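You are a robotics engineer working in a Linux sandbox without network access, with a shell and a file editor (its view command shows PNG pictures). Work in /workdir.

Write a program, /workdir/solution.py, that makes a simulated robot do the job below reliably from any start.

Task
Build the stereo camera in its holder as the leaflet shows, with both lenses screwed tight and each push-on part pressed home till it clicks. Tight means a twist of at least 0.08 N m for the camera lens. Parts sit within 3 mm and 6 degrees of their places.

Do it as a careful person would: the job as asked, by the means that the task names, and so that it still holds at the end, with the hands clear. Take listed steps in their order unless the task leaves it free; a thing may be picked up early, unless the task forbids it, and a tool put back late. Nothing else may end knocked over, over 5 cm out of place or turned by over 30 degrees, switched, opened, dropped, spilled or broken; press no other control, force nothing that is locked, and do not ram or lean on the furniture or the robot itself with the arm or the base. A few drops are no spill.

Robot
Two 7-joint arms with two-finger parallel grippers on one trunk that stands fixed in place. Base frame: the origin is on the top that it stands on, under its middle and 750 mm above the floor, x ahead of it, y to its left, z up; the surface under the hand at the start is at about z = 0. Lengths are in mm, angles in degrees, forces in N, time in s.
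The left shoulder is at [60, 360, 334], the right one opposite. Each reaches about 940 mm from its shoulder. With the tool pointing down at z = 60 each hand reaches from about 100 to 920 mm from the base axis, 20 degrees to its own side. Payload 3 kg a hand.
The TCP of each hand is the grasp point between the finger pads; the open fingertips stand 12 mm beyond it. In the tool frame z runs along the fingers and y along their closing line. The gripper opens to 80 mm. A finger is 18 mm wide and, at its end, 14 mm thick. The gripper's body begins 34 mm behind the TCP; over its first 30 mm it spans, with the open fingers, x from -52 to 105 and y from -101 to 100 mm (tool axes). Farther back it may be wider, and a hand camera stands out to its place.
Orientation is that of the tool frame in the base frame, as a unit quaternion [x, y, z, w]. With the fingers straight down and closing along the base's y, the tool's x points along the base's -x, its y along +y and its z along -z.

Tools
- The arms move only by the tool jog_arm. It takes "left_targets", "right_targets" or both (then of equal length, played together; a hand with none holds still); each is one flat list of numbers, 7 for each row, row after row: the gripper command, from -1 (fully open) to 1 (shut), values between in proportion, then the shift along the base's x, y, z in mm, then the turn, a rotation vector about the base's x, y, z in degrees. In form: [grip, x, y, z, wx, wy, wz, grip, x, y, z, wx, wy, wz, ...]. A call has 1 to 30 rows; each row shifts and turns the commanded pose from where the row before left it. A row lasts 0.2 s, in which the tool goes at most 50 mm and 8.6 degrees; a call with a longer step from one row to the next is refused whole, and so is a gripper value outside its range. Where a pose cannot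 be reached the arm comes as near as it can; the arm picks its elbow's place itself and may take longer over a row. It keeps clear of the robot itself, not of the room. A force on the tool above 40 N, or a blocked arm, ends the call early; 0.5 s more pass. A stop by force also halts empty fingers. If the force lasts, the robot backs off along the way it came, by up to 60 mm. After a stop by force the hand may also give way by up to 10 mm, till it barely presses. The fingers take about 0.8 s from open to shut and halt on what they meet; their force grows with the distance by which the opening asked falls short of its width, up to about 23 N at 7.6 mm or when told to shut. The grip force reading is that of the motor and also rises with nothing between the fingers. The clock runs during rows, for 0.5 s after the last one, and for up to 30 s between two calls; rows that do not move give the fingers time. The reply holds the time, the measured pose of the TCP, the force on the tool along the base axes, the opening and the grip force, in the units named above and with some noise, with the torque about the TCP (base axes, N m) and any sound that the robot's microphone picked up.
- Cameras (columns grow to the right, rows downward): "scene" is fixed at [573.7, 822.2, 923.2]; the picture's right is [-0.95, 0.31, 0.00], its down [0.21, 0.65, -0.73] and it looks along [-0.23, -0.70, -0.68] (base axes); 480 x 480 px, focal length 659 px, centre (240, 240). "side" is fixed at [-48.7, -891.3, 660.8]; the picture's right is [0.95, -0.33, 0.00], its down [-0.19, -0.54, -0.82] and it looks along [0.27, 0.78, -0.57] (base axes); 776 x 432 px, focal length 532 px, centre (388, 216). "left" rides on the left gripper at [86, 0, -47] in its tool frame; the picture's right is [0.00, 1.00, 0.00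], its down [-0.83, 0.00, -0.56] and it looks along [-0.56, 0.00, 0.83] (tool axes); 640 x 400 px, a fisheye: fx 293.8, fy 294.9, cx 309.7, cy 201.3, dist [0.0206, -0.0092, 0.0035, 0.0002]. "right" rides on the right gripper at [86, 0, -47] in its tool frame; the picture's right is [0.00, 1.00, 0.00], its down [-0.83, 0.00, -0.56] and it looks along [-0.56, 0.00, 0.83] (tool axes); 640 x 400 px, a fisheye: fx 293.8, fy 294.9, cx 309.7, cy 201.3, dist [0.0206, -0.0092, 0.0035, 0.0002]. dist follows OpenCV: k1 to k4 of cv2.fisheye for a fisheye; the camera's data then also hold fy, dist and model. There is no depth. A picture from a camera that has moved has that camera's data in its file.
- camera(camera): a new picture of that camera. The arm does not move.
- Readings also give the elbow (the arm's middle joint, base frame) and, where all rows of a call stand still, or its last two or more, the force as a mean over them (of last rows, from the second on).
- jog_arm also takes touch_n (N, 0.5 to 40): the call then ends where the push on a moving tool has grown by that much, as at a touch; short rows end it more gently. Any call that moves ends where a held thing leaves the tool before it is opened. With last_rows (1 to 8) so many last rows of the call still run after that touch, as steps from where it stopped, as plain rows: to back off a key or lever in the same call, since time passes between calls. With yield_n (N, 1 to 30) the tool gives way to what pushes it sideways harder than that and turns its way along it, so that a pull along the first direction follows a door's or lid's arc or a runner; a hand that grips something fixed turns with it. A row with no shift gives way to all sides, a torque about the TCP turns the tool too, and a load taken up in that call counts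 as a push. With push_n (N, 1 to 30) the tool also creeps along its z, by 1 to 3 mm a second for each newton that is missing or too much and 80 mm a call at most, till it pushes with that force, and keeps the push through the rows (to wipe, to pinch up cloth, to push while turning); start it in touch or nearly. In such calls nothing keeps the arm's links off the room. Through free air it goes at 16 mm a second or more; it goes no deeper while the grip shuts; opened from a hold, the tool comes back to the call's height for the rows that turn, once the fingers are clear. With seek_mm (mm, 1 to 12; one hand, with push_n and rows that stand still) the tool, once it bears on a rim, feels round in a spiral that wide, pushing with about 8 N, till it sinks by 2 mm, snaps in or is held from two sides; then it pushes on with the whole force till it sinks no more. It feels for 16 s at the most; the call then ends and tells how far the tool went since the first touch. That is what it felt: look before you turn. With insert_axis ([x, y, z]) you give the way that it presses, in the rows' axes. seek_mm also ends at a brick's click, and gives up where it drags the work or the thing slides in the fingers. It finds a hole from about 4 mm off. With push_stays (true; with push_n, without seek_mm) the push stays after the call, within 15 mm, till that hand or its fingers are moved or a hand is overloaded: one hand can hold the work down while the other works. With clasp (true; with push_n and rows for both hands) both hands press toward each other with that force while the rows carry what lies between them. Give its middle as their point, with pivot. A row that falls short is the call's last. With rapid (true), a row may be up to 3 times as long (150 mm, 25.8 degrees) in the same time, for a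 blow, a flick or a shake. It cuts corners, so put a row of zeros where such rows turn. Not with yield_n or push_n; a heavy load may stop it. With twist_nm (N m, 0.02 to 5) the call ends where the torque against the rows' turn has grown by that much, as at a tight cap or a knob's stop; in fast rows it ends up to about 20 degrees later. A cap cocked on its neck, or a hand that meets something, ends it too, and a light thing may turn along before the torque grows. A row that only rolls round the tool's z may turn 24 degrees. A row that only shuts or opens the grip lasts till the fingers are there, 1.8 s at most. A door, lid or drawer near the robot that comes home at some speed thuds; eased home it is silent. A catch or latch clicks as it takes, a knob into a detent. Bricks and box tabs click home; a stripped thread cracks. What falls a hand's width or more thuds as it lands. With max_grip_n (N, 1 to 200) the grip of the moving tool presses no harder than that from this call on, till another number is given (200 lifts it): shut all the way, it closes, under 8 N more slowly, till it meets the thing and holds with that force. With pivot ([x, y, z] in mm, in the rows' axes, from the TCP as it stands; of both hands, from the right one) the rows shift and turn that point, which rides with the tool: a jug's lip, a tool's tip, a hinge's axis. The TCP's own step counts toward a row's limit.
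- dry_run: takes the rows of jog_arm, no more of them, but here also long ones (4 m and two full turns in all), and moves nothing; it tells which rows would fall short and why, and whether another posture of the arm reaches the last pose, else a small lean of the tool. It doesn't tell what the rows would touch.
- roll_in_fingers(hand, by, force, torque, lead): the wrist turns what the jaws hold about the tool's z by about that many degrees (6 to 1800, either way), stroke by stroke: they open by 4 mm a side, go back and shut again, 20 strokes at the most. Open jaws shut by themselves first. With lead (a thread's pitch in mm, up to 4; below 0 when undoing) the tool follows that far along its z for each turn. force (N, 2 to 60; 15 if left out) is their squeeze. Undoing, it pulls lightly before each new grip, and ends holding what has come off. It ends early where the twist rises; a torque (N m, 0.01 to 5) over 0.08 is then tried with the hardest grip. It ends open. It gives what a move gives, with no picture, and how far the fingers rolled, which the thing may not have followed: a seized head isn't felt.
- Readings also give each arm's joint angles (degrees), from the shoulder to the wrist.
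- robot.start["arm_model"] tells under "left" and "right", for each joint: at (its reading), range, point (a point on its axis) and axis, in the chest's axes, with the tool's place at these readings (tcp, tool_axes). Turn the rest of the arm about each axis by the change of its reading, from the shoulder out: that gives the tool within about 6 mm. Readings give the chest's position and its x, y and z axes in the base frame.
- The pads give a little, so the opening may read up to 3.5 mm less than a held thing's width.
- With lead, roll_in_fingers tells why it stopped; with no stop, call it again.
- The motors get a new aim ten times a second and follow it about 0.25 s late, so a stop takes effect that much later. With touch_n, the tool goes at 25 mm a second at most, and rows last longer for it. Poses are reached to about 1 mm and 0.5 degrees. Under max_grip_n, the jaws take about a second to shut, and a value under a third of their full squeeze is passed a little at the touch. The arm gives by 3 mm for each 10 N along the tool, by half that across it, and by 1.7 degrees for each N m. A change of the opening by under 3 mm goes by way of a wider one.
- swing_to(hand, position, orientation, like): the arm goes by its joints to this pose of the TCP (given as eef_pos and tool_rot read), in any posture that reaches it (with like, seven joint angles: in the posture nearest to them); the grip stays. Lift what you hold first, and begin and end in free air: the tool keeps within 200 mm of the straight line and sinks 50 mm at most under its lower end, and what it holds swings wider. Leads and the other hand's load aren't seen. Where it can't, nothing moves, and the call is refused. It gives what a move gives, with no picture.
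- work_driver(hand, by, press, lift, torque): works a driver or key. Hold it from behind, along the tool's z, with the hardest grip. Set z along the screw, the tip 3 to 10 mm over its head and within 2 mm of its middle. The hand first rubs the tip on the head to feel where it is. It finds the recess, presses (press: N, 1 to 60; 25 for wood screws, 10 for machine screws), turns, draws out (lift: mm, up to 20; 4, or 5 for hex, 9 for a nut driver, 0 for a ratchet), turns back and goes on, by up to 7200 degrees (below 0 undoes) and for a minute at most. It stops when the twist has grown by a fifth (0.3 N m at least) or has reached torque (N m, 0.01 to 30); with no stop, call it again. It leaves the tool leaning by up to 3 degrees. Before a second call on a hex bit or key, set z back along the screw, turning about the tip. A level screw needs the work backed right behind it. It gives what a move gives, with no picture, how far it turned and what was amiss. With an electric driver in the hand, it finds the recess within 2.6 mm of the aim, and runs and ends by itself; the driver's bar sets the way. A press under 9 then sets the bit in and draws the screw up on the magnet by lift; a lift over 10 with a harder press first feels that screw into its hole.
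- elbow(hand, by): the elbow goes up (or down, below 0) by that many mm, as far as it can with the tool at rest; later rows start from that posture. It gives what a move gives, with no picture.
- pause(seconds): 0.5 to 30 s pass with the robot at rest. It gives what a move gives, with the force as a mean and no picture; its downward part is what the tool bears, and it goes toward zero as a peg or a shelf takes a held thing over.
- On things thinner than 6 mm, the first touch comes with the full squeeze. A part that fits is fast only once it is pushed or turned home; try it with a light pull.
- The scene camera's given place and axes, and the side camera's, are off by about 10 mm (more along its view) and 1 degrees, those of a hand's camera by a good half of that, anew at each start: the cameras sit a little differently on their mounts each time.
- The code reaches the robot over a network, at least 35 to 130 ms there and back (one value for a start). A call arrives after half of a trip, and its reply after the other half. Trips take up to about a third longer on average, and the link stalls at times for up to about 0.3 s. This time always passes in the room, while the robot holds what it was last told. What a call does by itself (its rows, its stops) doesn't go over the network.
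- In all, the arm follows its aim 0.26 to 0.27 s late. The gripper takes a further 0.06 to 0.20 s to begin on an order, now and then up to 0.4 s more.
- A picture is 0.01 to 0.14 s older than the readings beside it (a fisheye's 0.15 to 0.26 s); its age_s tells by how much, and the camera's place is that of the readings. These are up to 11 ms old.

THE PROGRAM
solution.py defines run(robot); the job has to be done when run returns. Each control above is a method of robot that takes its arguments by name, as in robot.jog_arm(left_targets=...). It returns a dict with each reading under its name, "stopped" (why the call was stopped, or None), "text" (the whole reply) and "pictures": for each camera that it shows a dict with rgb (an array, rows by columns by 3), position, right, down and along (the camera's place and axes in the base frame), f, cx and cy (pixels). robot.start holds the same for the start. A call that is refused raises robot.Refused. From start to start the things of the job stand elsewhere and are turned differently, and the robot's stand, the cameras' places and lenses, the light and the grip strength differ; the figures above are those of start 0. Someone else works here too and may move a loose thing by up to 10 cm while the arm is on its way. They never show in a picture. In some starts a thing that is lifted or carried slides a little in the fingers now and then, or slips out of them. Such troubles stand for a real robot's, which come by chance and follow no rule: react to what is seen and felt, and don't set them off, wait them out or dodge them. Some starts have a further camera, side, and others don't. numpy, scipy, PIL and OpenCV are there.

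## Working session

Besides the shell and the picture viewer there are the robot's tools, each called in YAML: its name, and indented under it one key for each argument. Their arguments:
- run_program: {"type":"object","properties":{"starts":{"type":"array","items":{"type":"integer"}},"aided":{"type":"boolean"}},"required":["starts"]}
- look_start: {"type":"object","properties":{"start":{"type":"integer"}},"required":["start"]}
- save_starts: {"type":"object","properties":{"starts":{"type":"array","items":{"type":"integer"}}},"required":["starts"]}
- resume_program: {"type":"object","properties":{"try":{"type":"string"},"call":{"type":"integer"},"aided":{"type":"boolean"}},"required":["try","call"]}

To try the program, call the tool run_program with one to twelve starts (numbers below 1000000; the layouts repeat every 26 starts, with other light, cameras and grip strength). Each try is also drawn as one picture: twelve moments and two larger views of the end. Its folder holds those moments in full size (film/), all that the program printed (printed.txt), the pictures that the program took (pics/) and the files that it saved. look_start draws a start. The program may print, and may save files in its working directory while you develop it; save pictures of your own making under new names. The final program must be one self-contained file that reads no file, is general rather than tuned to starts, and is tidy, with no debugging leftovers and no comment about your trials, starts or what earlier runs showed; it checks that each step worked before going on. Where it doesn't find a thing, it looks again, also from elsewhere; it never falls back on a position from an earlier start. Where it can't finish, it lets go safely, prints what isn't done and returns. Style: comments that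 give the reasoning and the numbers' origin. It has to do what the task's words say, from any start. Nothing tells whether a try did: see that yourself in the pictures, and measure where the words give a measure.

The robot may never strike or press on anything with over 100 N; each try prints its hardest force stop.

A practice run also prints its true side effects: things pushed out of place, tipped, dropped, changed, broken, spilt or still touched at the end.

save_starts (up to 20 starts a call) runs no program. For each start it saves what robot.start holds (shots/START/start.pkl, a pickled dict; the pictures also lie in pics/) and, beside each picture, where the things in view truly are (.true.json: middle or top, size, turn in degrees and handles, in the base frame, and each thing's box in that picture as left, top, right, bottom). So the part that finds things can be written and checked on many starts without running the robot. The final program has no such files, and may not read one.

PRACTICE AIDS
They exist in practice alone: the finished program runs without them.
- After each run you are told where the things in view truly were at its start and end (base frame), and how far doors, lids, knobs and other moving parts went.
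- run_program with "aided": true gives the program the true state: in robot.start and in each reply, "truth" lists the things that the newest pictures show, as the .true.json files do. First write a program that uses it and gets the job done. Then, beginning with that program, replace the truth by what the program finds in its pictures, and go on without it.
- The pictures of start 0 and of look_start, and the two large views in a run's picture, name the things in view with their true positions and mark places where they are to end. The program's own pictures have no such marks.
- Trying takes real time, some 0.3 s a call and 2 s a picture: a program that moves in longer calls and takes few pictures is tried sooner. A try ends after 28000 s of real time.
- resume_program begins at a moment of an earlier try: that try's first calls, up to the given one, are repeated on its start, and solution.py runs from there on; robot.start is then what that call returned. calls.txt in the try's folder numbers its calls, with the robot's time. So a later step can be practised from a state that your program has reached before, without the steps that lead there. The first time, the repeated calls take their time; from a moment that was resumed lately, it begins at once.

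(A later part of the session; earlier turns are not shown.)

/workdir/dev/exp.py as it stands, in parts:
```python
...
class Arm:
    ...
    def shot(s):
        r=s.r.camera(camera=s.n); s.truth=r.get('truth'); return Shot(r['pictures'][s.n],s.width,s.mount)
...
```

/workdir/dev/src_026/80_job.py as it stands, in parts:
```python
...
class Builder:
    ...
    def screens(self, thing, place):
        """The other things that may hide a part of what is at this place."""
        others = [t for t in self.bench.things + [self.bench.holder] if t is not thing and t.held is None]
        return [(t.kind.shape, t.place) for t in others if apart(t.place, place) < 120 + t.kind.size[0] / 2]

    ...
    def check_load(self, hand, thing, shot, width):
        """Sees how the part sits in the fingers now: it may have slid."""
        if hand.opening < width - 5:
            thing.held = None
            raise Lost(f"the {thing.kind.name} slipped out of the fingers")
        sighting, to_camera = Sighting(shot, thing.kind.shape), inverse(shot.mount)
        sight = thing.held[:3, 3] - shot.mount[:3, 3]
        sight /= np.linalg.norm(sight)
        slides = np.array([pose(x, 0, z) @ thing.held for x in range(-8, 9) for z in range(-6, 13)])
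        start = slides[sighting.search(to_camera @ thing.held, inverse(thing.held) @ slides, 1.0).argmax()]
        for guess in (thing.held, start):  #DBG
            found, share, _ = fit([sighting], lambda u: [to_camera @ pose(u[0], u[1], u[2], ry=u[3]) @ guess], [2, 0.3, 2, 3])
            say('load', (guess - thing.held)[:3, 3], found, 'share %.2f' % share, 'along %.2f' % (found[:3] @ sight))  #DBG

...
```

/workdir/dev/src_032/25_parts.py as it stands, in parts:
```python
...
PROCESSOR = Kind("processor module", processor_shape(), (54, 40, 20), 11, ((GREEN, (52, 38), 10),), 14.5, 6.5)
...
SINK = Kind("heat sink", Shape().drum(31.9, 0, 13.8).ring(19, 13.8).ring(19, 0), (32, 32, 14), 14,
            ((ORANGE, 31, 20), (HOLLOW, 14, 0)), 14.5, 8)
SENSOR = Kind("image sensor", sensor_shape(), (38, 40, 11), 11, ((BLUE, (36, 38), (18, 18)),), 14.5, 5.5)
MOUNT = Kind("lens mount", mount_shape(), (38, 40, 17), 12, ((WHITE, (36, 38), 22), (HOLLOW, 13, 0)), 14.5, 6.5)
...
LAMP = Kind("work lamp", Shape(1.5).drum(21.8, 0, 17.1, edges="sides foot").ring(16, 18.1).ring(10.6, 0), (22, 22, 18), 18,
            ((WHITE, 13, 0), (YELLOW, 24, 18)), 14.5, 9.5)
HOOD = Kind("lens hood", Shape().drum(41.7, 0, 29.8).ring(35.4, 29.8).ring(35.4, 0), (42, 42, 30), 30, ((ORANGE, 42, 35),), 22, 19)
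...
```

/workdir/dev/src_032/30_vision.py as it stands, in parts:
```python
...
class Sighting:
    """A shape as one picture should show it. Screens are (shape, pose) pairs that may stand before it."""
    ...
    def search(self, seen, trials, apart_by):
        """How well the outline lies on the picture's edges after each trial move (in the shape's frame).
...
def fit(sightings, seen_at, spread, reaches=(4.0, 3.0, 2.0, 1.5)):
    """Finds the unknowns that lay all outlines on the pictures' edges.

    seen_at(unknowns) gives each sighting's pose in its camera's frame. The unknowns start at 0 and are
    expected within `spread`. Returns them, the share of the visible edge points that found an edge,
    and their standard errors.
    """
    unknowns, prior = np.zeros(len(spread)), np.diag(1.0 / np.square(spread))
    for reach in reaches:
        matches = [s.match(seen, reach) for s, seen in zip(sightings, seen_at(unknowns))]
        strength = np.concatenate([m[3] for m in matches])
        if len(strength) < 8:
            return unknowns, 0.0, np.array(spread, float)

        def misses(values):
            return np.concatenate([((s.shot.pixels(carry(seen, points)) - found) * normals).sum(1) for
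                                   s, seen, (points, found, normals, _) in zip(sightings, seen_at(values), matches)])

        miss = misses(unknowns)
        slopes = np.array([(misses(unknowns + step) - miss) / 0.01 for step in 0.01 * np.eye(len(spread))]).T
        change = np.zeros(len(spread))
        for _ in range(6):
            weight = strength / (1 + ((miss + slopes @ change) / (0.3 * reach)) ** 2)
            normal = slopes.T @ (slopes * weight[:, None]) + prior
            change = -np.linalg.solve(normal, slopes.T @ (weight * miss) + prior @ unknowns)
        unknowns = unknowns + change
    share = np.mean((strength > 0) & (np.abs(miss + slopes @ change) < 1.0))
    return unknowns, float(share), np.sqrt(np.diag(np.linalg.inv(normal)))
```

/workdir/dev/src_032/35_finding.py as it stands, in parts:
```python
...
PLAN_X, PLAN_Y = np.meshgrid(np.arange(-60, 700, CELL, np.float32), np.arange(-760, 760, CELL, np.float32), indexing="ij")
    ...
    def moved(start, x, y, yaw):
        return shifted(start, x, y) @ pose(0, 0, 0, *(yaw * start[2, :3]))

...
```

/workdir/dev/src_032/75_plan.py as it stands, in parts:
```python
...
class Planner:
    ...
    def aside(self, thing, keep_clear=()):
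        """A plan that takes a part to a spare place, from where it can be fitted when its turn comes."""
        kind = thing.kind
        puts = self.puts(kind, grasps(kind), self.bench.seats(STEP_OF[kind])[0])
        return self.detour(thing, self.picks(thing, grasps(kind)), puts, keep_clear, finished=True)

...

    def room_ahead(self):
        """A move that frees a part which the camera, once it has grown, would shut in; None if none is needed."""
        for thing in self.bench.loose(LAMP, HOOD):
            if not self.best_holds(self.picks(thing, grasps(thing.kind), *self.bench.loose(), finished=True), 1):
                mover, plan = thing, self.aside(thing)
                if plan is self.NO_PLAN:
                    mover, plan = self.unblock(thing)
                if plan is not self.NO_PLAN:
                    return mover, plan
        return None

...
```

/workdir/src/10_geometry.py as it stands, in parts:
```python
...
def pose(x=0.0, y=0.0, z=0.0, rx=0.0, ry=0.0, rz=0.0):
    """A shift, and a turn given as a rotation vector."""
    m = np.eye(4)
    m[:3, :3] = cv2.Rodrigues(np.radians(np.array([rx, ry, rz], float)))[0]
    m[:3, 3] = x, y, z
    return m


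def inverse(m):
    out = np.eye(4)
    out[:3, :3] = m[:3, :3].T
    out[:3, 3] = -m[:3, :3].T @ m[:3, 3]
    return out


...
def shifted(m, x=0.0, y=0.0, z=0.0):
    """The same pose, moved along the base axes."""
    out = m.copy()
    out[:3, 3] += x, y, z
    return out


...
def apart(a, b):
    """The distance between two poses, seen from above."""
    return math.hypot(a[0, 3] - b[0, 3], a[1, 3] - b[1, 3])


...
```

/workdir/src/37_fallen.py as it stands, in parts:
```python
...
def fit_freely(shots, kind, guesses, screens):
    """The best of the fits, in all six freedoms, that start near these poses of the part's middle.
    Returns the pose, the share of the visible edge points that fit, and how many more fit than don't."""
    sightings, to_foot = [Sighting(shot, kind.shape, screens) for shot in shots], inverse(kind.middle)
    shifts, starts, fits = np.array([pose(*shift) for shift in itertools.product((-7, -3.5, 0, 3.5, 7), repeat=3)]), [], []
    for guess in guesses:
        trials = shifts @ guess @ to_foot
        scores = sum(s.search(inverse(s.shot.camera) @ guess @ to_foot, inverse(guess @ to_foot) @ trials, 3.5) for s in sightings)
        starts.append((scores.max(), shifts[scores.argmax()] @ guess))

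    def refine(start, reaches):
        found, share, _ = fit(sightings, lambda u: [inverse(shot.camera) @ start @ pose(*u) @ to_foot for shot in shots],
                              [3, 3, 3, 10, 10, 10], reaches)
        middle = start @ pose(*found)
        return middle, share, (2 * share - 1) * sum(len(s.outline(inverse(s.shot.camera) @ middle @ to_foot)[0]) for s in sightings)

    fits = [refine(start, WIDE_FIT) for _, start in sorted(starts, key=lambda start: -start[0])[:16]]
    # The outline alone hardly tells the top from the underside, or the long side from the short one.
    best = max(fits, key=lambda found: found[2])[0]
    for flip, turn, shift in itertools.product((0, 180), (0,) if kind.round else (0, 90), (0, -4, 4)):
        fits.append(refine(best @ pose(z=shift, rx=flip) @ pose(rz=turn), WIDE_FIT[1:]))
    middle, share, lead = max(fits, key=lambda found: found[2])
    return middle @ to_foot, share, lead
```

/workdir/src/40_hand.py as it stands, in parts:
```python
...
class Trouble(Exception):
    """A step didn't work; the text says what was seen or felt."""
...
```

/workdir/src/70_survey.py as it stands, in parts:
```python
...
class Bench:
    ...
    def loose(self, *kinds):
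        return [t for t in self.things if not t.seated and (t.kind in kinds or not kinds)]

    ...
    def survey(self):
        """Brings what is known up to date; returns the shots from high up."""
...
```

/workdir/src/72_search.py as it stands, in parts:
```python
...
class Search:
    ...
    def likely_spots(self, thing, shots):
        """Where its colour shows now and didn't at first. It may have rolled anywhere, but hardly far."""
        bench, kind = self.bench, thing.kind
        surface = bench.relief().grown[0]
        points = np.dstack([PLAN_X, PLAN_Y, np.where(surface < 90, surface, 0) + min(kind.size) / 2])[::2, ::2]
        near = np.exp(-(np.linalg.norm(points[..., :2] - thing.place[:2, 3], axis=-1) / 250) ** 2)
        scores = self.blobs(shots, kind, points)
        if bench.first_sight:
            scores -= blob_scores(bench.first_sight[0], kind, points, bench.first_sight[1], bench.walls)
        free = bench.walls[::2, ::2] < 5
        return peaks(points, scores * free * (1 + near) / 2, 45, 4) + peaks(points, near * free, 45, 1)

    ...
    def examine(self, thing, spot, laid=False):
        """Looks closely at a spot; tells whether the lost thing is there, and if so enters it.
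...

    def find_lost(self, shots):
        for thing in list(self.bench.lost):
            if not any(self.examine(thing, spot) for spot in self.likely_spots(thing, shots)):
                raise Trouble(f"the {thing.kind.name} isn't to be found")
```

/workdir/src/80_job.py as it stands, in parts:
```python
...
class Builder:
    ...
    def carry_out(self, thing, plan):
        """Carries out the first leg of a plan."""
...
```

```bash
cd /workdir; cat src/80_job.py
```

```text
# ---------------------------------------------------------------------------------------------
# Handling the parts
# ---------------------------------------------------------------------------------------------

SEEN = 0.4                  # the share of its edges that a part shows at least, if it is where it is sought
PRESSES = (6, 10, 14, 20)   # N; catches take at about 6 N, and parts begin to slide in the fingers at 23 N
PITCH, THREAD = 1.0, 1080.0 # the lens goes in by 1 mm a turn, for three turns
TWIST = 0.14                # N m; well over the 0.08 asked for, well under what a fine thread bears
# Where a marker's stem is tried, in mm from the aim; its hole takes it from about 1 mm off.
PROBES = [(radius * math.cos(angle), radius * math.sin(angle)) for radius, count in ((0, 1), (1.2, 6), (2.4, 10))
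          for angle in np.arange(count) * 2 * math.pi / count]
MOST_MOVES = 150            # the job has 20 moves, and up to twice as many with detours
MOST_LEGS = 12              # to stand a fallen part up; three are enough if nothing goes wrong
MOST_TROUBLES, MOST_REPEATS = 8, 3      # since the last part was fitted: of any kind, and of the same


def fit_in_hand(shot, kind, guess, freedom=2.0):
    """A held part's pose in the tool frame, and the share of its edges that fit. It can slide in the pads' plane."""
    def slid(u):
        return pose(u[0], u[1], u[2], ry=u[3]) @ guess

    found, share, _ = fit([Sighting(shot, kind.shape)], lambda u: [inverse(shot.mount) @ slid(u)],
                          [freedom, 0.3, freedom, 1.5 * freedom])
    return slid(found), share


def probe(hand, goal, entry):
    """Sets a stem down at one spot after another till it sinks. Dragged over the rim, it would tilt in the fingers."""
    for x, y in PROBES:
        hand.follow([shifted(hand.tool, z=goal[2, 3] + entry + 3 - hand.tool[2, 3])], 10)
        hand.home_in(shifted(goal, x, y, entry + 3), 0.5)
        hand.feel_toward(shifted(hand.tool, z=-8), 5, 2.0)
        if hand.tool[2, 3] - goal[2, 3] < entry - 3:
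            say('PROBE in at', x, y)  #DBG
            return
    raise Trouble("a tracking marker doesn't find its hole")


def lower(hand, goal, kind, entry):
    """Lowers the held part till the tool is at `goal`; `entry` above that it meets its pins, peg or hole.
    Returns how far above the goal it stays."""
    def gap():
        return hand.tool[2, 3] - goal[2, 3]

    hand.home_in(shifted(goal, z=entry + 12), 1.0, 0.3 if kind is COVER else 0.7)
    # Each stage of the descent makes good the sideways error that the one before has left.
    for height in (entry + 7, entry + 3):
        hand.feel_toward(shifted(goal, z=height), 5)
    if kind is MARKER and entry:
        probe(hand, goal, entry)
    stalls = 0
    while gap() > 2 and stalls < 4 and not hand.latched:
        before = gap()
        guided = math.hypot(*hand.force[:2]) > 2.5 or stalls or kind is MARKER      # then the hole knows best
        aim = shifted(hand.tool, z=-before) if guided else goal
        if hand.feel_toward(shifted(aim, z=max(before - 14, -2)), 5, 3.0) and before - gap() < 1:
            stalls += 1
            if stalls == 2 and gap() > 2 and entry and kind is not MARKER and not hand.latched:
                hand.seek(4)
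                hand.jog([[hand.command, 0, 0, 0, *turn_between(hand.tool, goal)]])      # that may have tilted the tool
    say('sunk gap %.2f' % gap(), 'off', (hand.tool - goal)[:2, 3], 'stalls', stalls)  #DBG
    return gap()


def press_home(hand, forces=PRESSES):
    """Presses harder and harder till the catch is heard, and no more: further pressing can spring it."""
    for force in forces:
        if not hand.latched:
            hand.feel_toward(shifted(hand.tool, z=-8), force, 1.5)
    return hand.latched


class Builder:
    def __init__(self, robot):
        self.bench, self.refused = Bench(robot), robot.Refused
        self.planner, self.search = Planner(self.bench), Search(self.bench)
        self.troubles = []      # since the last part was fitted
        self.pick = None        # the stance from which the last part was taken
        self.stance = None      # the stance that a hand is in, or on its way to

    def locate(self, shot, thing):
        """Where the picture shows a part that should be near its place, and the share of its edges that fit."""
        for turn in (0,) if thing.kind.round else (0, 20, -20):     # it may have turned as it was set down
            place, share = settle([shot], thing.kind, thing.place @ pose(rz=turn), 8, self.bench.screens(thing))
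            say('locate', thing.kind.name, place[:2, 3], 'moved', place[:2, 3] - thing.place[:2, 3], 'yaw %.1f share %.2f' % (yaw_of(place), share))  #DBG
            if not turn or share > best[1]:
                best = place, share
            if share > 0.7:
                break
        return best

    def pick_up(self, thing, stance):
        """Shuts the fingers on a part. Returns False if it isn't quite where the stance was chosen for."""
        hand, kind, place = stance.hand, thing.kind, stance.place
        self.pick = self.stance = stance
        hand.aim_opening(stance.opening)
        self.bench.travel(hand, shifted(stance.tool, z=HOVER), then=stance.leeway)
        if not thing.astray and not thing.seated:
            thing.place, share = self.locate(hand.look(), thing)
            off = apart(thing.place, place)
            if share < (SEEN if off < 4 else 0.6):
                thing.place = place
                thing.astray = not thing.as_supplied
                self.bench.phantoms.append(Thing(kind, place))
                raise Trouble(f"the {kind.name} is no longer where it was")
            if off > 4 or abs(wrap(yaw_of(thing.place) - yaw_of(place))) > 6:
                return False
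            # This look and the earlier ones are about equally good, and err in different ways.
            thing.place = place = shifted(thing.place, *(place - thing.place)[:3, 3] * 0.5 * (off < 3))
        goal = place @ stance.grasp.tool
        if hand.feel_toward(shifted(goal, z=25), 6, 5) or hand.feel_toward(shifted(goal, z=0.5), 6, 5):
            raise Trouble(f"the fingers met something on their way down to the {kind.name}")
        hand.home_in(goal, 1.0)
        hand.set_opening(0)
        # The pads give by up to 3.5 mm, and a part taken askew may turn square.
        if not (min(kind.size) - 6 if stance.grasp.askew else stance.grasp.width - 4.5) < hand.opening < stance.grasp.width + 2:
            hand.set_opening(stance.opening)
            raise Trouble(f"the fingers didn't close on the {kind.name}")
        # Across the fingers it is they that set the part, more exactly than a picture tells.
        planned = inverse(stance.grasp.tool)
        thing.held = shifted(planned, *(inverse(hand.tool) @ place - planned)[:3, 3] * (1, 0, 1))
        thing.looked, share = fit_in_hand(hand.look(), kind, thing.held, 3.0 if thing.astray else 2.0)
        say('bias', (thing.looked @ inverse(thing.held))[:3, 3], turn_between(thing.held, thing.looked), 'share %.2f' % share)  #DBG
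        if thing.astray and share > 0.6:        # it may have shifted as the pads squared it
            thing.held = thing.looked
        thing.width, hand.latched = hand.opening, False
        return True

    def check_load(self, hand, thing, shot):
        """Sees how the part sits in the fingers now: it may have slid."""
        if hand.opening < thing.width - 5:
            raise Trouble(f"the {thing.kind.name} is no longer between the fingers")
        down = -hand.tool[2, :3]
        slides = np.array([pose(*(sunk * down + aside * np.cross(down, (0, 1, 0))), ry=pitch)
                           for sunk in range(25) for aside in range(-4, 5) for pitch in (-8, 0, 8)])
        scores = Sighting(shot, thing.kind.shape).search(inverse(shot.mount) @ thing.looked,
                                                         inverse(thing.looked) @ slides @ thing.looked, 1.0)
        looked, share = fit_in_hand(shot, thing.kind, slides[scores.argmax()] @ thing.looked)
        sunk, unmoved = (looked - thing.looked)[:3, 3] @ down, fit_in_hand(shot, thing.kind, thing.looked, 0.05)[1]
        say('load', (looked - thing.looked)[:3, 3], turn_between(thing.looked, looked), 'sunk %.1f share %.2f unmoved %.2f' % (sunk, share, unmoved))  #DBG
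        # Another background alone shifts a small part's fit by up to 2 mm; a slide is larger, and goes downward.
        if share > unmoved + 0.25 and (sunk > 2.4 or thing.kind is COVER):
            say('SLID', sunk)  #DBG
            thing.held, thing.looked = looked @ inverse(thing.looked) @ thing.held, looked

    def refit(self, shot, thing):
        """How the camera's body, which has some play in its holder, is shifted from where it was thought to be."""
        body = next((t for t in self.bench.things if t.kind is COVER and t.seated), self.bench.holder)
        sighting = Sighting(shot, body.kind.shape, self.bench.screens(body) + [(thing.kind.shape, shot.tool @ thing.held)])
        found, share, errors = fit([sighting], lambda u: [inverse(shot.camera) @ body.place @ pose(u[0], u[1], u[2], rz=u[3])],
                                   [0.7, 0.7, 0.3, 0.2], (3.0, 2.0, 1.5))
        say('refit', body.kind.name, found, 'share %.2f' % share, errors)  #DBG
        return body.place @ pose(found[0], found[1], rz=found[3]) @ inverse(body.place) if share > SEEN else np.eye(4)

    def aim(self, thing, put):
        """The tool's pose for a stance, made good for how the part sits in the fingers."""
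        return put.tool @ inverse(thing.held @ self.pick.grasp.tool)

    def let_go(self, thing, opening):
        hand = self.pick.hand
        thing.held, hand.latched = None, False      # from now on a pop is news
        hand.set_opening(opening)
        hand.follow([shifted(hand.tool, z=HOVER)], 25)

    def fit_in(self, thing, put):
        hand, kind, step = put.hand, thing.kind, STEP_OF[thing.kind]
        self.bench.travel(hand, shifted(self.aim(thing, put), z=step.entry + HEADROOM), thing, put.leeway)
        shot = hand.look()
        self.check_load(hand, thing, shot)
        shift = self.refit(shot, thing)
        goal = shift @ self.aim(thing, put)
        if lower(hand, goal, kind, step.entry) > 1.5 and kind is not LENS and not step.clicks:
            hand.feel_toward(shifted(hand.tool, z=-8), PRESSES[2], 1.5)
        if step.clicks and not press_home(hand):
            raise Trouble(f"the {kind.name} doesn't click")
        gap = hand.tool[2, 3] - goal[2, 3]
        say('clicks', int(hand.latched))  #DBG
        if gap > 3 and not hand.latched:
            raise Trouble(f"the {kind.name} stays {gap:.0f} mm above its seat")
        thing.place, thing.seated, thing.astray, thing.fast = shift @ put.place, True, False, hand.latched and step.clicks
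        self.let_go(thing, put.opening)
        shot = hand.look()
        found, share, errors = fit([Sighting(shot, kind.shape, self.bench.screens(thing))],
                                   lambda u: [inverse(shot.camera) @ thing.place @ pose(*u)], [0.4, 0.4, 3, 2, 2, 2])
        say('SEATED', kind.name, 'gap %.2f' % gap, found, 'share %.2f' % share, errors)  #DBG
        if share < 0.5 or abs(found[2]) > 3.5 or math.hypot(found[3], found[4]) > 5:
            self.bench.lose(thing)
            raise Trouble(f"the {kind.name} doesn't look seated")
        self.troubles = []

    def put_down(self, thing, put):
        self.bench.travel(put.hand, shifted(self.aim(thing, put), z=HEADROOM + 8), thing, put.leeway)
        self.check_load(put.hand, thing, put.hand.look())
        lower(put.hand, self.aim(thing, put), thing.kind, 0)
        thing.place = put.place
        self.let_go(thing, put.opening)
        if thing.astray:
            self.bench.lose(thing)
            if not self.search.examine(thing, (put.place @ thing.kind.middle)[:3, 3], laid=True):
                raise Trouble(f"the {thing.kind.name} didn't stay where it was put")

    def carry_out(self, thing, plan):
        """Carries out the first leg of a plan."""
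        say('PLAN', thing.kind.name, thing.place[:2, 3], ' > '.join(map(fmt, plan[1:])), plan[2].place[:2, 3])  #DBG
        if self.pick_up(thing, plan[1]):
            self.stance = put = plan[2]
            if any(np.allclose(put.place[:, 3], seat[:, 3]) for seat in self.bench.seats(STEP_OF[thing.kind])):
                self.fit_in(thing, put)
                thing.seated = len(plan) == 3
            else:
                self.put_down(thing, put)

    def screw_tight(self, lens):
        stance, stroke = self.planner.screwing_stance(lens)
        hand, stops, self.stance = stance.hand, 0, stance
        say('SCREW', fmt(stance), stroke)  #DBG

        def roll(by):
            hand.aim_opening(stance.opening)
            hand.follow([stance.tool @ pose(rz=max(0, -by))])
            hand.home_in(stance.tool @ pose(rz=max(0, -by)), 0.8)
            hand.note(hand.robot.roll_in_fingers(hand=hand.name, by=by, force=15, torque=TWIST, lead=math.copysign(PITCH, by)))
            lens.turned += math.copysign(float(re.search(r"fingers rolled: -?([\d.]+)", hand.reply["text"])[1]), by)
            return "twist" in hand.reply["text"]

        hand.aim_opening(stance.opening)
        self.bench.travel(hand, shifted(stance.tool, z=HOVER))
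        if hand.feel_toward(shifted(stance.tool, z=0.5), 6, 5):
            raise Trouble("the fingers met something on their way down to the camera lens")
        most = lens.turned + 1.6 * THREAD
        while stops < 2 and lens.turned < most:     # the second stop shows that the first wasn't a jolt
            stops = stops + 1 if roll(stroke) else 0
        say('SCREWED', lens.turned, stops)  #DBG
        lens.fast, turned = stops == 2 and lens.turned > 0.8 * THREAD, lens.turned
        while stops == 2 and not lens.fast and lens.turned > -60 and not roll(-stroke):
            pass        # a thread that binds early has started crooked, and is undone
        hand.aim_opening(stance.opening)
        hand.follow([shifted(hand.tool, z=HOVER)], 25)
        if not lens.fast:
            lens.turned = max(0.0, lens.turned)
            self.bench.lose(lens)       # a close look will tell whether it sits in its mount at all
            raise Trouble(f"a camera lens isn't tight after {turned:.0f} degrees")
        lens.place = shifted(lens.place, z=-PITCH * THREAD / 360)

    def mend_catch(self):
        """A catch may have let go. Presses the parts that can be reached, newest first, till one snaps."""
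        for step in STEPS[::-1]:
            for thing in [t for t in self.bench.things if t.kind is step.kind and t.seated and step.clicks]:
                square = [grasp for grasp in grasps(thing.kind) if not grasp.askew]
                for pick in self.planner.best_holds(self.planner.picks(thing, square), 1):
                    self.pick_up(thing, pick)
                    snapped = press_home(pick.hand, PRESSES[:2])
                    self.let_go(thing, pick.opening)
                    if snapped:
                        return

    def next_move(self):
        """Does what is to be done next; tells whether there was anything."""
        bench, planner = self.bench, self.planner
        step = next((step for step in STEPS if bench.empty_seats(step)), None)
        slack = [t for t in bench.things if t.kind is LENS and t.seated and not t.fast]
        # A marker can't be stood up anywhere but in its hole, so it lies till its turn comes.
        strays = [t for t in bench.things if t.astray and (t.kind is not MARKER or step.kind is MARKER)]
        if any(hand.sprung for hand in bench.hands):
            for hand in bench.hands:
                hand.sprung = False
            self.mend_catch()
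        elif strays:
            stray = max(strays, key=lambda t: t.kind.shape.lowest(t.place))
            stray.legs += 1
            if stray.legs > MOST_LEGS:
                raise Trouble(f"the fallen {stray.kind.name} can't be brought to stand")
            self.carry_out(*Rescue(planner, stray).next_move())
        elif slack:
            self.screw_tight(slack[0])
        elif step:
            seats = bench.empty_seats(step)
            self.carry_out(*(step.kind is LENS and len(seats) == 2 and planner.room_ahead() or planner.next_move(step.kind, seats)))
        else:
            bench.park_both()
        return bool(strays or slack or step) or any(hand.sprung for hand in bench.hands)

    def put_back(self, thing):
        """Takes the held part back to where it came from, or else sets it down where it is."""
        hand, step = self.pick.hand, STEP_OF[thing.kind]
        goal = self.aim(thing, self.pick)
        try:
            if apart(goal, hand.tool) > 3:
                hand.follow([shifted(hand.tool, z=step.entry + HEADROOM)], 10)       # straight off its pins
                self.bench.retreat(hand, thing)
                self.bench.travel(hand, shifted(goal, z=HOVER), thing)
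                lower(hand, goal, thing.kind, 0 if thing.astray or not thing.kind.stands_at else 10)
        except Trouble:
            thing.astray = True
        hand.feel_toward(shifted(hand.tool, z=-hand.tool[2, 3]), 4)
        if thing.astray:
            thing.place = hand.tool @ thing.held
        self.let_go(thing, self.pick.opening)

    def free_hands(self):
        for thing in [t for t in self.bench.things if t.held is not None]:
            hand = self.pick.hand
            if hand.opening < thing.width - 5:
                thing.place, self.stance = hand.tool @ thing.held, None
                self.bench.lose(thing)
            else:
                self.put_back(thing)
        for hand in self.bench.hands:
            self.bench.retreat(hand)

    def build(self):
        """Works till all is done. After any trouble it frees the hands and looks the bench over again."""
        in_doubt = True
        for _ in range(MOST_MOVES):
            try:
                if in_doubt and self.troubles:
                    self.free_hands()
                    if self.stance:
                        self.stance.hand.mishaps.append(self.stance.tool)
                self.stance = None
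                if in_doubt:
                    self.search.find_lost(self.bench.survey())
                in_doubt = False
                if not self.next_move():
                    return
            except (Trouble, self.refused) as trouble:
                print(f"Trouble: {trouble}.")
                say('TROUBLE', trouble)  #DBG
                self.troubles.append(str(trouble))
                in_doubt = True
                if len(self.troubles) > MOST_TROUBLES or self.troubles.count(str(trouble)) > MOST_REPEATS:
                    break
        self.give_up()

    def give_up(self):
        try:
            self.free_hands()
        except (Trouble, self.refused) as trouble:
            print(f"The hands aren't both at rest: {trouble}.")
        for step in STEPS:
            done = sum(t.kind is step.kind and t.seated and (t.fast or t.kind is not LENS) for t in self.bench.things)
            if done < len(step.seats):
                print(f"Not done: {step.kind.name} ({done} of {len(step.seats)} fitted).")
        say('GAVE UP')  #DBG
```

```bash
cd /workdir; cp -r src dev/src_034; cat src/[0-8]*.py | grep -v '#DBG' | awk '{n=length($0)} n>120{a++} n>130{b++} n>140{c++} END{print a,b,c}'; cat dev/spy.py | head -70; cat dev/tamper.py dev/mode.py; ls runs | tail -30; du -sh runs; df -h /workdir | tail -1
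```

```text
50 10 2
import pickle, re, time, traceback
np.set_printoptions(suppress=True, precision=2, linewidth=200)
def short(t):
    return ' | '.join(l[:(75 if l.startswith("stopped in") else 260)] for l in t.split('\n') if l.strip() and not re.match(r'(left|right)_(eef|tool|contact|moment|grip|joint|elbow|mean)|chest|time|stops so far|(left|right) joints allow',l))
class Spy:
    """Logs every call of the program."""
    def __init__(s,robot):
        s.robot=robot; s.start=robot.start; s.Refused=robot.Refused; s.n=0; s.pics=[]; s.truth={}; s.log=open('spy.txt','w'); s.last=dict(robot.start); s.t0=time.time()
    def say(s,*a): print(*a,file=s.log,flush=True)
    def __getattr__(s,name):
        f=getattr(s.robot,name)
        def call(**kw):
            s.n+=1
            try: r=f(**kw)
            except s.Refused as e:
                s.say(s.n,name,'REFUSED',e); raise
            h=kw.get('hand') or kw.get('camera') or ('left' if 'left_targets' in kw else 'right')
            rows=np.array(kw.get(h+'_targets',[0]*7)).reshape(-1,7); opt={k:v for k,v in kw.items() if 'targets' not in k}
            for t in r.get('truth') or []: s.truth[(t['name'],tuple(t['centre']))]=t
            if r.get('truth'): s.seen=r['truth']
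            if name=='camera':
                s.say(s.n,'camera',h)
            elif name=='dry_run': s.say(s.n,'dry',h,len(rows),short(r['text'])[:200])
            else:
                s.last=r; m=np.eye(4); m[:3,:3]=Rotation.from_quat(r[h+'_tool_rot']).as_matrix()
                s.say(s.n,name[:3],h[0],len(rows),'g%.2f'%rows[-1,0],opt or '','t%.0f'%r['time'],np.array(r[h+'_eef_pos']),'yaw%.0f tip%.0f'%(yaw_of(m),math.degrees(math.atan2(m[2,0],-m[2,2]))),'F',np.array(r[h+'_contact_force']),'w',r[h+'_grip_width'],'q',np.round(r[h+'_joint angles']).astype(int),short(r['text']))
            return r
        return call
CHANCE=0.7; MOST_REPEATS=2; LIMIT=1700
def tamper(B,spy):
    import os
    n=int(os.getcwd().split('start')[-1]); rng=np.random.default_rng(n); b=B.bench; travel=Bench.travel; count={}
    skip=SKIP(n); empty=Bench.empty_seats
    Bench.empty_seats=lambda self,step: [] if step.kind in skip else empty(self,step)
    def travel2(self,hand,goal,load=None,then=()):
        if time.time()-spy.t0>LIMIT: raise RuntimeError('time')
        if load and load.kind in DROPS(n) and not load.astray and count.get(load.kind,0)<len(STEP_OF[load.kind].seats) and B.stance is not B.pick:
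            count[load.kind]=count.get(load.kind,0)+1
            if rng.random()<CHANCE:
                self.make_way_for(hand)
                way=next((w for w in self.way(hand,goal,load,low_routes) if hand.could_follow(w,then)),None)
                if way:
                    rows=rows_through(hand.tool,way,hand.command,45.)
                    i=min(len(rows)-1,rng.integers(1,5) if rng.random()<.75 else rng.integers(1,len(rows))); hand.aim_opening(load.width+8)
                    hand.jog(rows[:i]+[[hand.command,*r[1:]] for r in rows[i:i+3]]); hand.set_opening(0)
                    say('DROP',load.kind.name,'row',i,len(rows),'from',load.place[:2,3],'hand',hand.tool[:3,3])
                    raise Trouble('dropped %s %d'%(load.kind.name,spy.n))
        return travel(self,hand,goal,load,then)
    Bench.travel=travel2
    def write_off(t):
        say('STRAY WRITTEN OFF',t.kind.name); t.place=b.empty_seats(STEP_OF[t.kind])[0]; t.seated,t.astray=True,False
    find=Search.find_lost
    def find2(self,shots):
        try: find(self,shots)
        except Trouble as e:
            t=b.lost[0]
            if t.kind not in (LAMP,HOOD,MARKER,SINK) or 'to be found' not in str(e): raise
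            say('STRAY NOT FOUND'); b.lost.remove(t); write_off(t); b.things.append(t); find2(self,shots)
    Search.find_lost=find2
    if WIND(n):
        nm=Builder.next_move
        def nm2(self):
            Builder.next_move=nm; b.park_both()
            for h,q in ((b.hands[1],[150,12,-97,141,163,-32,-97]),(b.hands[0],[-156,76,151,105,-46,139,67])):
                say('WIND',[h.swing(j) for j in joint_routes(h,np.array(q,float),b.relief(),hand_points(40))[0]],h.joints); b.retreat(h); say('UNWOUND',h.joints)
            return True
        Builder.next_move=nm2
EARLY=(PROCESSOR,PROJECTOR,SINK,SENSOR,MOUNT,LENS)
SKIP=lambda n: {212:EARLY+(LAMP,MARKER),213:(SENSOR,MOUNT,LENS,COVER,LAMP,HOOD,MARKER),214:(SENSOR,MOUNT,LENS,COVER,LAMP,HOOD,MARKER),215:(PROCESSOR,PROJECTOR,SINK,COVER,LAMP,HOOD,MARKER),216:EARLY+(LAMP,HOOD,MARKER),217:(PROCESSOR,PROJECTOR,SINK,COVER,LAMP,HOOD,MARKER)}[n]
DROPS=lambda n: {212:(),213:(PROJECTOR,SINK),214:(PROJECTOR,SINK),215:(LENS,),216:(COVER,),217:(LENS,)}[n]
WIND=lambda n: False
CHANCE=1.0
import os
if os.getcwd().endswith('212'):
    _enter=Search.enter; _nm=Builder.next_move; _flip={}
    def enter3(self,thing,place):
        if thing.kind is HOOD:
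            if place[:3,2]@thing.place[:3,2]<0: place=place@pose(z=30,rx=180)
            if 60<tilt_of(place)<120:
                thing.place,thing.astray=shifted(place,z=-HOOD.shape.lowest(place)),True; self.bench.lost.remove(thing); self.bench.things.append(thing); return
        _enter(self,thing,place)
    def nm3(self):
        if not _flip and not self.bench.empty_seats(STEP_OF[COVER]):
            t=max(self.bench.loose(HOOD),key=lambda t:t.place[0,3]); _flip[0]=t; t.place,t.astray=t.place@pose(z=30,rx=180),True
        return _nm(self)
    Search.enter=enter3; Builder.next_move=nm3
030_start156
030_start158
030_start159
030_start160
030_start161
030_start162
030_start163
030_start164
030_start165
030_start166
030_start169
030_start173
031_start182
031_start183
032_start184
032_start185
032_start187
032_start188
032_start189
032_start190
033_start208
033_start209
033_start210
033_start211
034_start212
034_start213
034_start214
034_start215
034_start216
034_start217
994M	runs
/dev/vda        252G  2.6G   79G   4% /
```

```bash
cd /workdir; python - <<'E'
import re
def sub(f,a,b,n=1):
    s=open(f).read(); assert s.count(a)>=1,(f,a); open(f,'w').write(s.replace(a,b) if n==0 else s.replace(a,b,n))
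sub('src/72_search.py','''    def find_lost(self, shots):
        for thing in list(self.bench.lost):
            if not any(self.examine(thing, spot) for spot in self.likely_spots(thing, shots)):
                raise Trouble(f"the {thing.kind.name} isn't to be found")''','''    def find_lost(self, shots):
        """Looks for all that is lost; returns the spots where something was sought in vain."""
        in_vain = []
        for thing in list(self.bench.lost):
            spots = self.likely_spots(thing, shots)
            if not any(self.examine(thing, spot) for spot in spots):
                in_vain += spots
        return in_vain''')
sub('src/72_search.py','free = bench.walls[::2, ::2] < 5','free = ((bench.walls < 5) & (PLAN_X > -20))[::2, ::2]        # behind that the table ends')
sub('src/75_plan.py','''    def room_ahead(self):''','''    def uncover(self, spots):
        """A move that takes away a part in or behind which a lost one may lie; None if there is no such part."""
        for spot, thing in itertools.product(spots, self.bench.loose(PROCESSOR, SINK, SENSOR, MOUNT, LAMP, HOOD)):
            if thing.as_supplied and apart(thing.place, pose(*spot)) < thing.kind.size[0] / 2 + 20:
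                plan = self.aside(thing, [thing.place])
                if plan is not self.NO_PLAN:
                    return thing, plan
        return None

    def room_ahead(self):''')
sub('src/80_job.py','''        elif slack:
''','''        elif bench.lost:
            move = planner.uncover(self.sought_at)
            if move:
                self.carry_out(*move)
            raise Trouble(f"the {bench.lost[0].kind.name} isn't to be found")
        elif slack:
''')
sub('src/80_job.py','self.search.find_lost(self.bench.survey())','self.sought_at = self.search.find_lost(self.bench.survey())')
sub('src/80_job.py','''on its way to

''','''on its way to
        self.sought_at = []     # the spots where a lost thing seemed to be, but wasn't seen from close by

''')
sub('src/80_job.py','found, share, errors = fit([sighting]','found, share, _ = fit([sighting]')
sub('src/80_job.py','''        found, share, errors = fit([Sighting(shot, kind.shape, self.bench.screens(thing))],
                                   lambda''','''        found, share, _ = fit([Sighting(shot, kind.shape, self.bench.screens(thing))],
                              lambda''')
sub('src/80_job.py',"% share, errors)  #DBG","% share)  #DBG",0)
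E
grep -n "errors\|, _ = fit(\|fit(" src/*.py | cut -c1-150; grep -n "trial" src/*.py | cut -c1-170
```

```text
src/30_vision.py:156:def fit(sightings, seen_at, spread, reaches=(4.0, 3.0, 2.0, 1.5)):
src/30_vision.py:161:    and their standard errors.
src/35_finding.py:99:    found, share, _ = fit(sightings, lambda u: [inverse(shot.camera) @ moved(start, *u) for shot in shots], [3, 3, 3])
src/35_finding.py:146:                found, share, _ = fit([sighting], lambda u: [to_camera @ guess @ pose(*u)], [5, 5, 8, 1, 1, 2], WIDE_FIT)
src/35_finding.py:158:    found, share, _ = fit(sightings, lambda u: [inverse(s.shot.tool @ mount @ pose(*u[:6])) @ holder @ pose(*u[6:9], rz=u[9])
src/37_fallen.py:51:        found, share, _ = fit(sightings, lambda u: [inverse(shot.camera) @ start @ pose(*u) @ to_foot for shot in shots],
src/80_job.py:22:    found, share, _ = fit([Sighting(shot, kind.shape)], lambda u: [inverse(shot.mount) @ slid(u)],
src/80_job.py:147:    def refit(self, shot, thing):
src/80_job.py:151:        found, share, _ = fit([sighting], lambda u: [inverse(shot.camera) @ body.place @ pose(u[0], u[1], u[2], rz=u[3])],
src/80_job.py:171:        shift = self.refit(shot, thing)
src/80_job.py:184:        found, share, _ = fit([Sighting(shot, kind.shape, self.bench.screens(thing))],
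src/30_vision.py:140:    def search(self, seen, trials, apart_by):
src/30_vision.py:141:        """How well the outline lies on the picture's edges after each trial move (in the shape's frame).
src/30_vision.py:142:        The picture is blurred to suit trials that are that many mm apart."""
src/30_vision.py:146:            return np.zeros(len(trials))
src/30_vision.py:149:        moves = seen @ trials
src/35_finding.py:96:    trials = np.array([shifted(turned, x, y) for turned in (moved(guess, 0, 0, yaw) for yaw in {-turn, 0, turn})
src/35_finding.py:98:    start = trials[sum(s.search(inverse(s.shot.camera) @ guess, inverse(guess) @ trials, reach / 6) for s in sightings).argmax()]
src/37_fallen.py:46:        trials = shifts @ guess @ to_foot
src/37_fallen.py:47:        scores = sum(s.search(inverse(s.shot.camera) @ guess @ to_foot, inverse(guess @ to_foot) @ trials, 3.5) for s in sightings)
```

```bash
cd /workdir; python - <<'E'
import re
def sub(f,a,b,n=1):
    s=open(f).read(); assert s.count(a)>=1,(f,a); open(f,'w').write(s.replace(a,b) if n==0 else s.replace(a,b,n))
for f in ('35_finding','37_fallen','80_job'): sub('src/%s.py'%f,'found, share, _ = fit(','found, share = fit(',0)
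v='src/30_vision.py'
sub(v,'''    expected within `spread`. Returns them, the share of the visible edge points that found an edge,
    and their standard errors.
''','''    expected within `spread`. Returns them, and the share of the visible edge points that found an edge.
''')
sub(v,'return unknowns, 0.0, np.array(spread, float)','return unknowns, 0.0')
sub(v,'''    share = np.mean((strength > 0) & (np.abs(miss + slopes @ change) < 1.0))
    return unknowns, float(share), np.sqrt(np.diag(np.linalg.inv(normal)))''','''    return unknowns, float(np.mean((strength > 0) & (np.abs(miss + slopes @ change) < 1.0)))''')
sub(v,'def search(self, seen, trials, apart_by)','def search(self, seen, moves, apart_by)')
sub(v,"after each trial move (in","after each of these moves (in")
sub(v,"suit trials that","suit moves that")
sub(v,"len(trials)","len(moves)")
sub(v,'''        moves = seen @ trials
        pixels = self.shot.pixels(points @ moves[:, :3, :3].transpose(0, 2, 1) + moves[:, None, :3, 3])''','''        moved = seen @ moves
        pixels = self.shot.pixels(points @ moved[:, :3, :3].transpose(0, 2, 1) + moved[:, None, :3, 3])''')
sub('src/35_finding.py','''    trials = np.array([shifted(turned, x, y) for turned in (moved(guess, 0, 0, yaw) for yaw in {-turn, 0, turn})
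                       for x in shifts for y in shifts])
    start = trials[sum(s.search(inverse(s.shot.camera) @ guess, inverse(guess) @ trials, reach / 6) for s in sightings).argmax()]
''','''    places = np.array([shifted(turned, x, y) for turned in (moved(guess, 0, 0, yaw) for yaw in {-turn, 0, turn})
                       for x in shifts for y in shifts])
    scores = sum(s.search(inverse(s.shot.camera) @ guess, inverse(guess) @ places, reach / 6) for s in sightings)
    start = places[scores.argmax()]
''')
sub('src/37_fallen.py','''    shifts, starts, fits = np.array([pose(*shift) for shift in itertools.product((-7, -3.5, 0, 3.5, 7), repeat=3)]), [], []
    for guess in guesses:
        trials = shifts @ guess @ to_foot
        scores = sum(s.search(inverse(s.shot.camera) @ guess @ to_foot, inverse(guess @ to_foot) @ trials, 3.5) for s in sightings)
''','''    shifts, starts = np.array([pose(*shift) for shift in itertools.product((-7, -3.5, 0, 3.5, 7), repeat=3)]), []
    for guess in guesses:
        foot = guess @ to_foot
        scores = sum(s.search(inverse(s.shot.camera) @ foot, inverse(foot) @ shifts @ foot, 3.5) for s in sightings)
''')
sub('src/80_job.py','''self.bench.screens(thing))],
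                              lambda''','''self.bench.screens(thing))],
                           lambda''')
sub('src/80_job.py','''                          [freedom, 0.3''','''                       [freedom, 0.3''')
sub('src/80_job.py','''                                   [0.7, 0.7, 0.3, 0.2]''','''                           [0.7, 0.7, 0.3, 0.2]''')
E
cat src/[0-8]*.py | grep -v '#DBG' | awk 'length($0)>120' | cut -c1-170
```

```text
            yield np.array([(x + radius * math.cos(a), y + radius * math.sin(a), z) for a in angle for z in (low, high)])
        return min([carry(place, c)[:, 2].min() for c in corners] + [carry(place, (0, 0, z))[2] - r for z, r in self.balls])
LAMP = Kind("work lamp", Shape(1.5).drum(21.8, 0, 17.1, edges="sides foot").ring(16, 18.1).ring(10.6, 0), (22, 22, 18), 18,
HOOD = Kind("lens hood", Shape().drum(41.7, 0, 29.8).ring(35.4, 29.8).ring(35.4, 0), (42, 42, 30), 30, ((ORANGE, 42, 35),), 22, 19)
         Step(SENSOR, EYES, 20, 27), Step(MOUNT, EYES, 31, 16), Step(LENS, EYES, 43, 5), Step(COVER, MIDDLE, 20, 62, True),
PLAN_X, PLAN_Y = np.meshgrid(np.arange(-60, 700, CELL, np.float32), np.arange(-760, 760, CELL, np.float32), indexing="ij")
        inside = size / 2 - np.linalg.norm(grid, axis=2) if np.isscalar(size) else (np.divide(size, 2) - abs(grid)).min(2)
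    found, share = fit(sightings, lambda u: [inverse(s.shot.tool @ mount @ pose(*u[:6])) @ holder @ pose(*u[6:9], rz=u[9])
                known |= thing.kind.shape.hides(carry(inverse(thing.place), on_table), carry(inverse(thing.place), eye), 2.5)
            radius = math.sqrt(kind.size[1] * kind.size[2]) / 4 * shot.focal[0] / np.percentile(np.linalg.norm(points[shown] - eye, axis=1), 20)
        return middle, share, (2 * share - 1) * sum(len(s.outline(inverse(s.shot.camera) @ middle @ to_foot)[0]) for s in sightings)
        x, y = self.shoulder[:2] + distance * np.array([math.cos(math.radians(bearing)), math.sin(math.radians(bearing))])
            return not self.note(self.robot.swing_to(hand=self.name, position=goal[:3, 3].tolist(), like=joints.tolist(),
    bend = math.degrees(math.atan2(radial, -axial) - math.acos((393 ** 2 + span ** 2 - 327 ** 2) / (2 * 393 * span))) - 12
    """Ways for a load, the plainest last. It is better carried round the camera pole and the leaflets than over them."""
        return [seat for seat in self.seats(step) if not any_at([t for t in self.things if not t.astray], step.kind, seat)]
                    hand.follow([shifted(hand.tool, *pose(rz=hand.polar(hand.tool)[1])[:2, 0] * x, up) for x in (0, outward)], 25)
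                    yield [place @ kind.middle @ pose(rx=roll, ry=pitch) for roll in range(-30, 31, 10) for pitch in range(-12, 13, 3)]
            rests = kind.shape.lowest(place) > -4 and relief.rise(carry(place, np.vstack(list(kind.shape.hulls()))), 8) > -4
TIPS = (0, 15, -15, 30, -30, 40, 48, 55)    # a tipped hand reaches places near a column; beyond these it meets the table
PICK_GAPS, RELEASE_GAPS = (16, 8), (10, 6)  # by how much the fingers are wider than the part; the wider if there is room
        return stances(self.bench.hands, self.bench.relief(), square, seat, RELEASE_GAPS, STEP_OF[kind].entry + HEADROOM)
            stance.reachable = stance.hand.could_follow(self.bench.way(stance.hand, shifted(stance.tool, z=HOVER)), stance.leeway)
            places = [place for place in places if relief.room(carry(shifted(place, z=2), kind.shape.points)) >= MARGINS[3]]
            plans += [(a[0] + b[0] + DETOUR, *a[1:], *b[1:]) for a in legs(picks, there)[:8] for b in legs(there, puts)[:8]]
                       and apart(t.place, thing.place) < 150 + t.kind.size[0] / 2), key=lambda t: apart(t.place, thing.place))
            puts = max((self.puts(kind, choice, seat) for seat in seats), key=lambda found: found[0].cost if found else math.inf)
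                options.append((max(costs.get((hand, yaw - turn), math.inf) for turn in range(0, stroke + 1, 15)), stance))
                if cost < math.inf and stance.hand.could_follow(self.bench.way(stance.hand, shifted(stance.tool, z=HOVER)), turned):
                found.append(Grasp((tip / 30) ** 2 + (slant / 10) ** 2 + 20 / contact, tool, width, (tip, along, up, round(yaw_of(frame))), False))
        for tip, along, up in itertools.product(FALLEN_TIPS, (0, 5, -5), (1.6, 5, 10, 17)) if np.ptp(across) < 64 else ():
                cost = (tip / 30) ** 2 + abs(wrap(yaw - narrowest, 90)) / 10 + np.ptp(across) / 20 + abs(along) / 10 + off
    return on_table(kind, pose(0, 0, 0, *Rotation.align_vectors([(0, 0, 1)], [face])[0].as_rotvec(degrees=True)) @ attitude)
        ends = {(pitch, spin): on_table(kind, pose(ry=pitch) @ pose(rz=-spin)) for pitch, _ in pitches for spin in (0, 90)}
        return list(self.possible(Turn(cost, grasp, level, ends[pitch, spin]) for level, spin, slant in levelled(kind, place)
        places = [spot @ pose(rz=heading) @ turn.end for spot in holes or self.spots for heading in range(0, 360, 15 if holes else 30)]
                sequels[id(turn.end)] = [t for _, t in thinned(options, lambda t: (t.grasp.hold[::3], id(t.end)), 1, 16)]
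            plans += [(cost + DETOUR + more + 3 * DETOUR * (tilt_of(rest) > 130), pick, put, *leg) for more, *leg, _ in onward[key]]
            out = self.by_way_of(self.possible(Turn(0, grasp, thing.place, end) for grasp in rough_grasps(kind, thing.place)))
        if not (min(kind.size) - 6 if stance.grasp.askew else stance.grasp.width - 4.5) < hand.opening < stance.grasp.width + 2:
        sighting = Sighting(shot, body.kind.shape, self.bench.screens(body) + [(thing.kind.shape, shot.tool @ thing.held)])
        thing.place, thing.seated, thing.astray, thing.fast = shift @ put.place, True, False, hand.latched and step.clicks
            hand.note(hand.robot.roll_in_fingers(hand=hand.name, by=by, force=15, torque=TWIST, lead=math.copysign(PITCH, by)))
            self.carry_out(*(step.kind is LENS and len(seats) == 2 and planner.room_ahead() or planner.next_move(step.kind, seats)))
```

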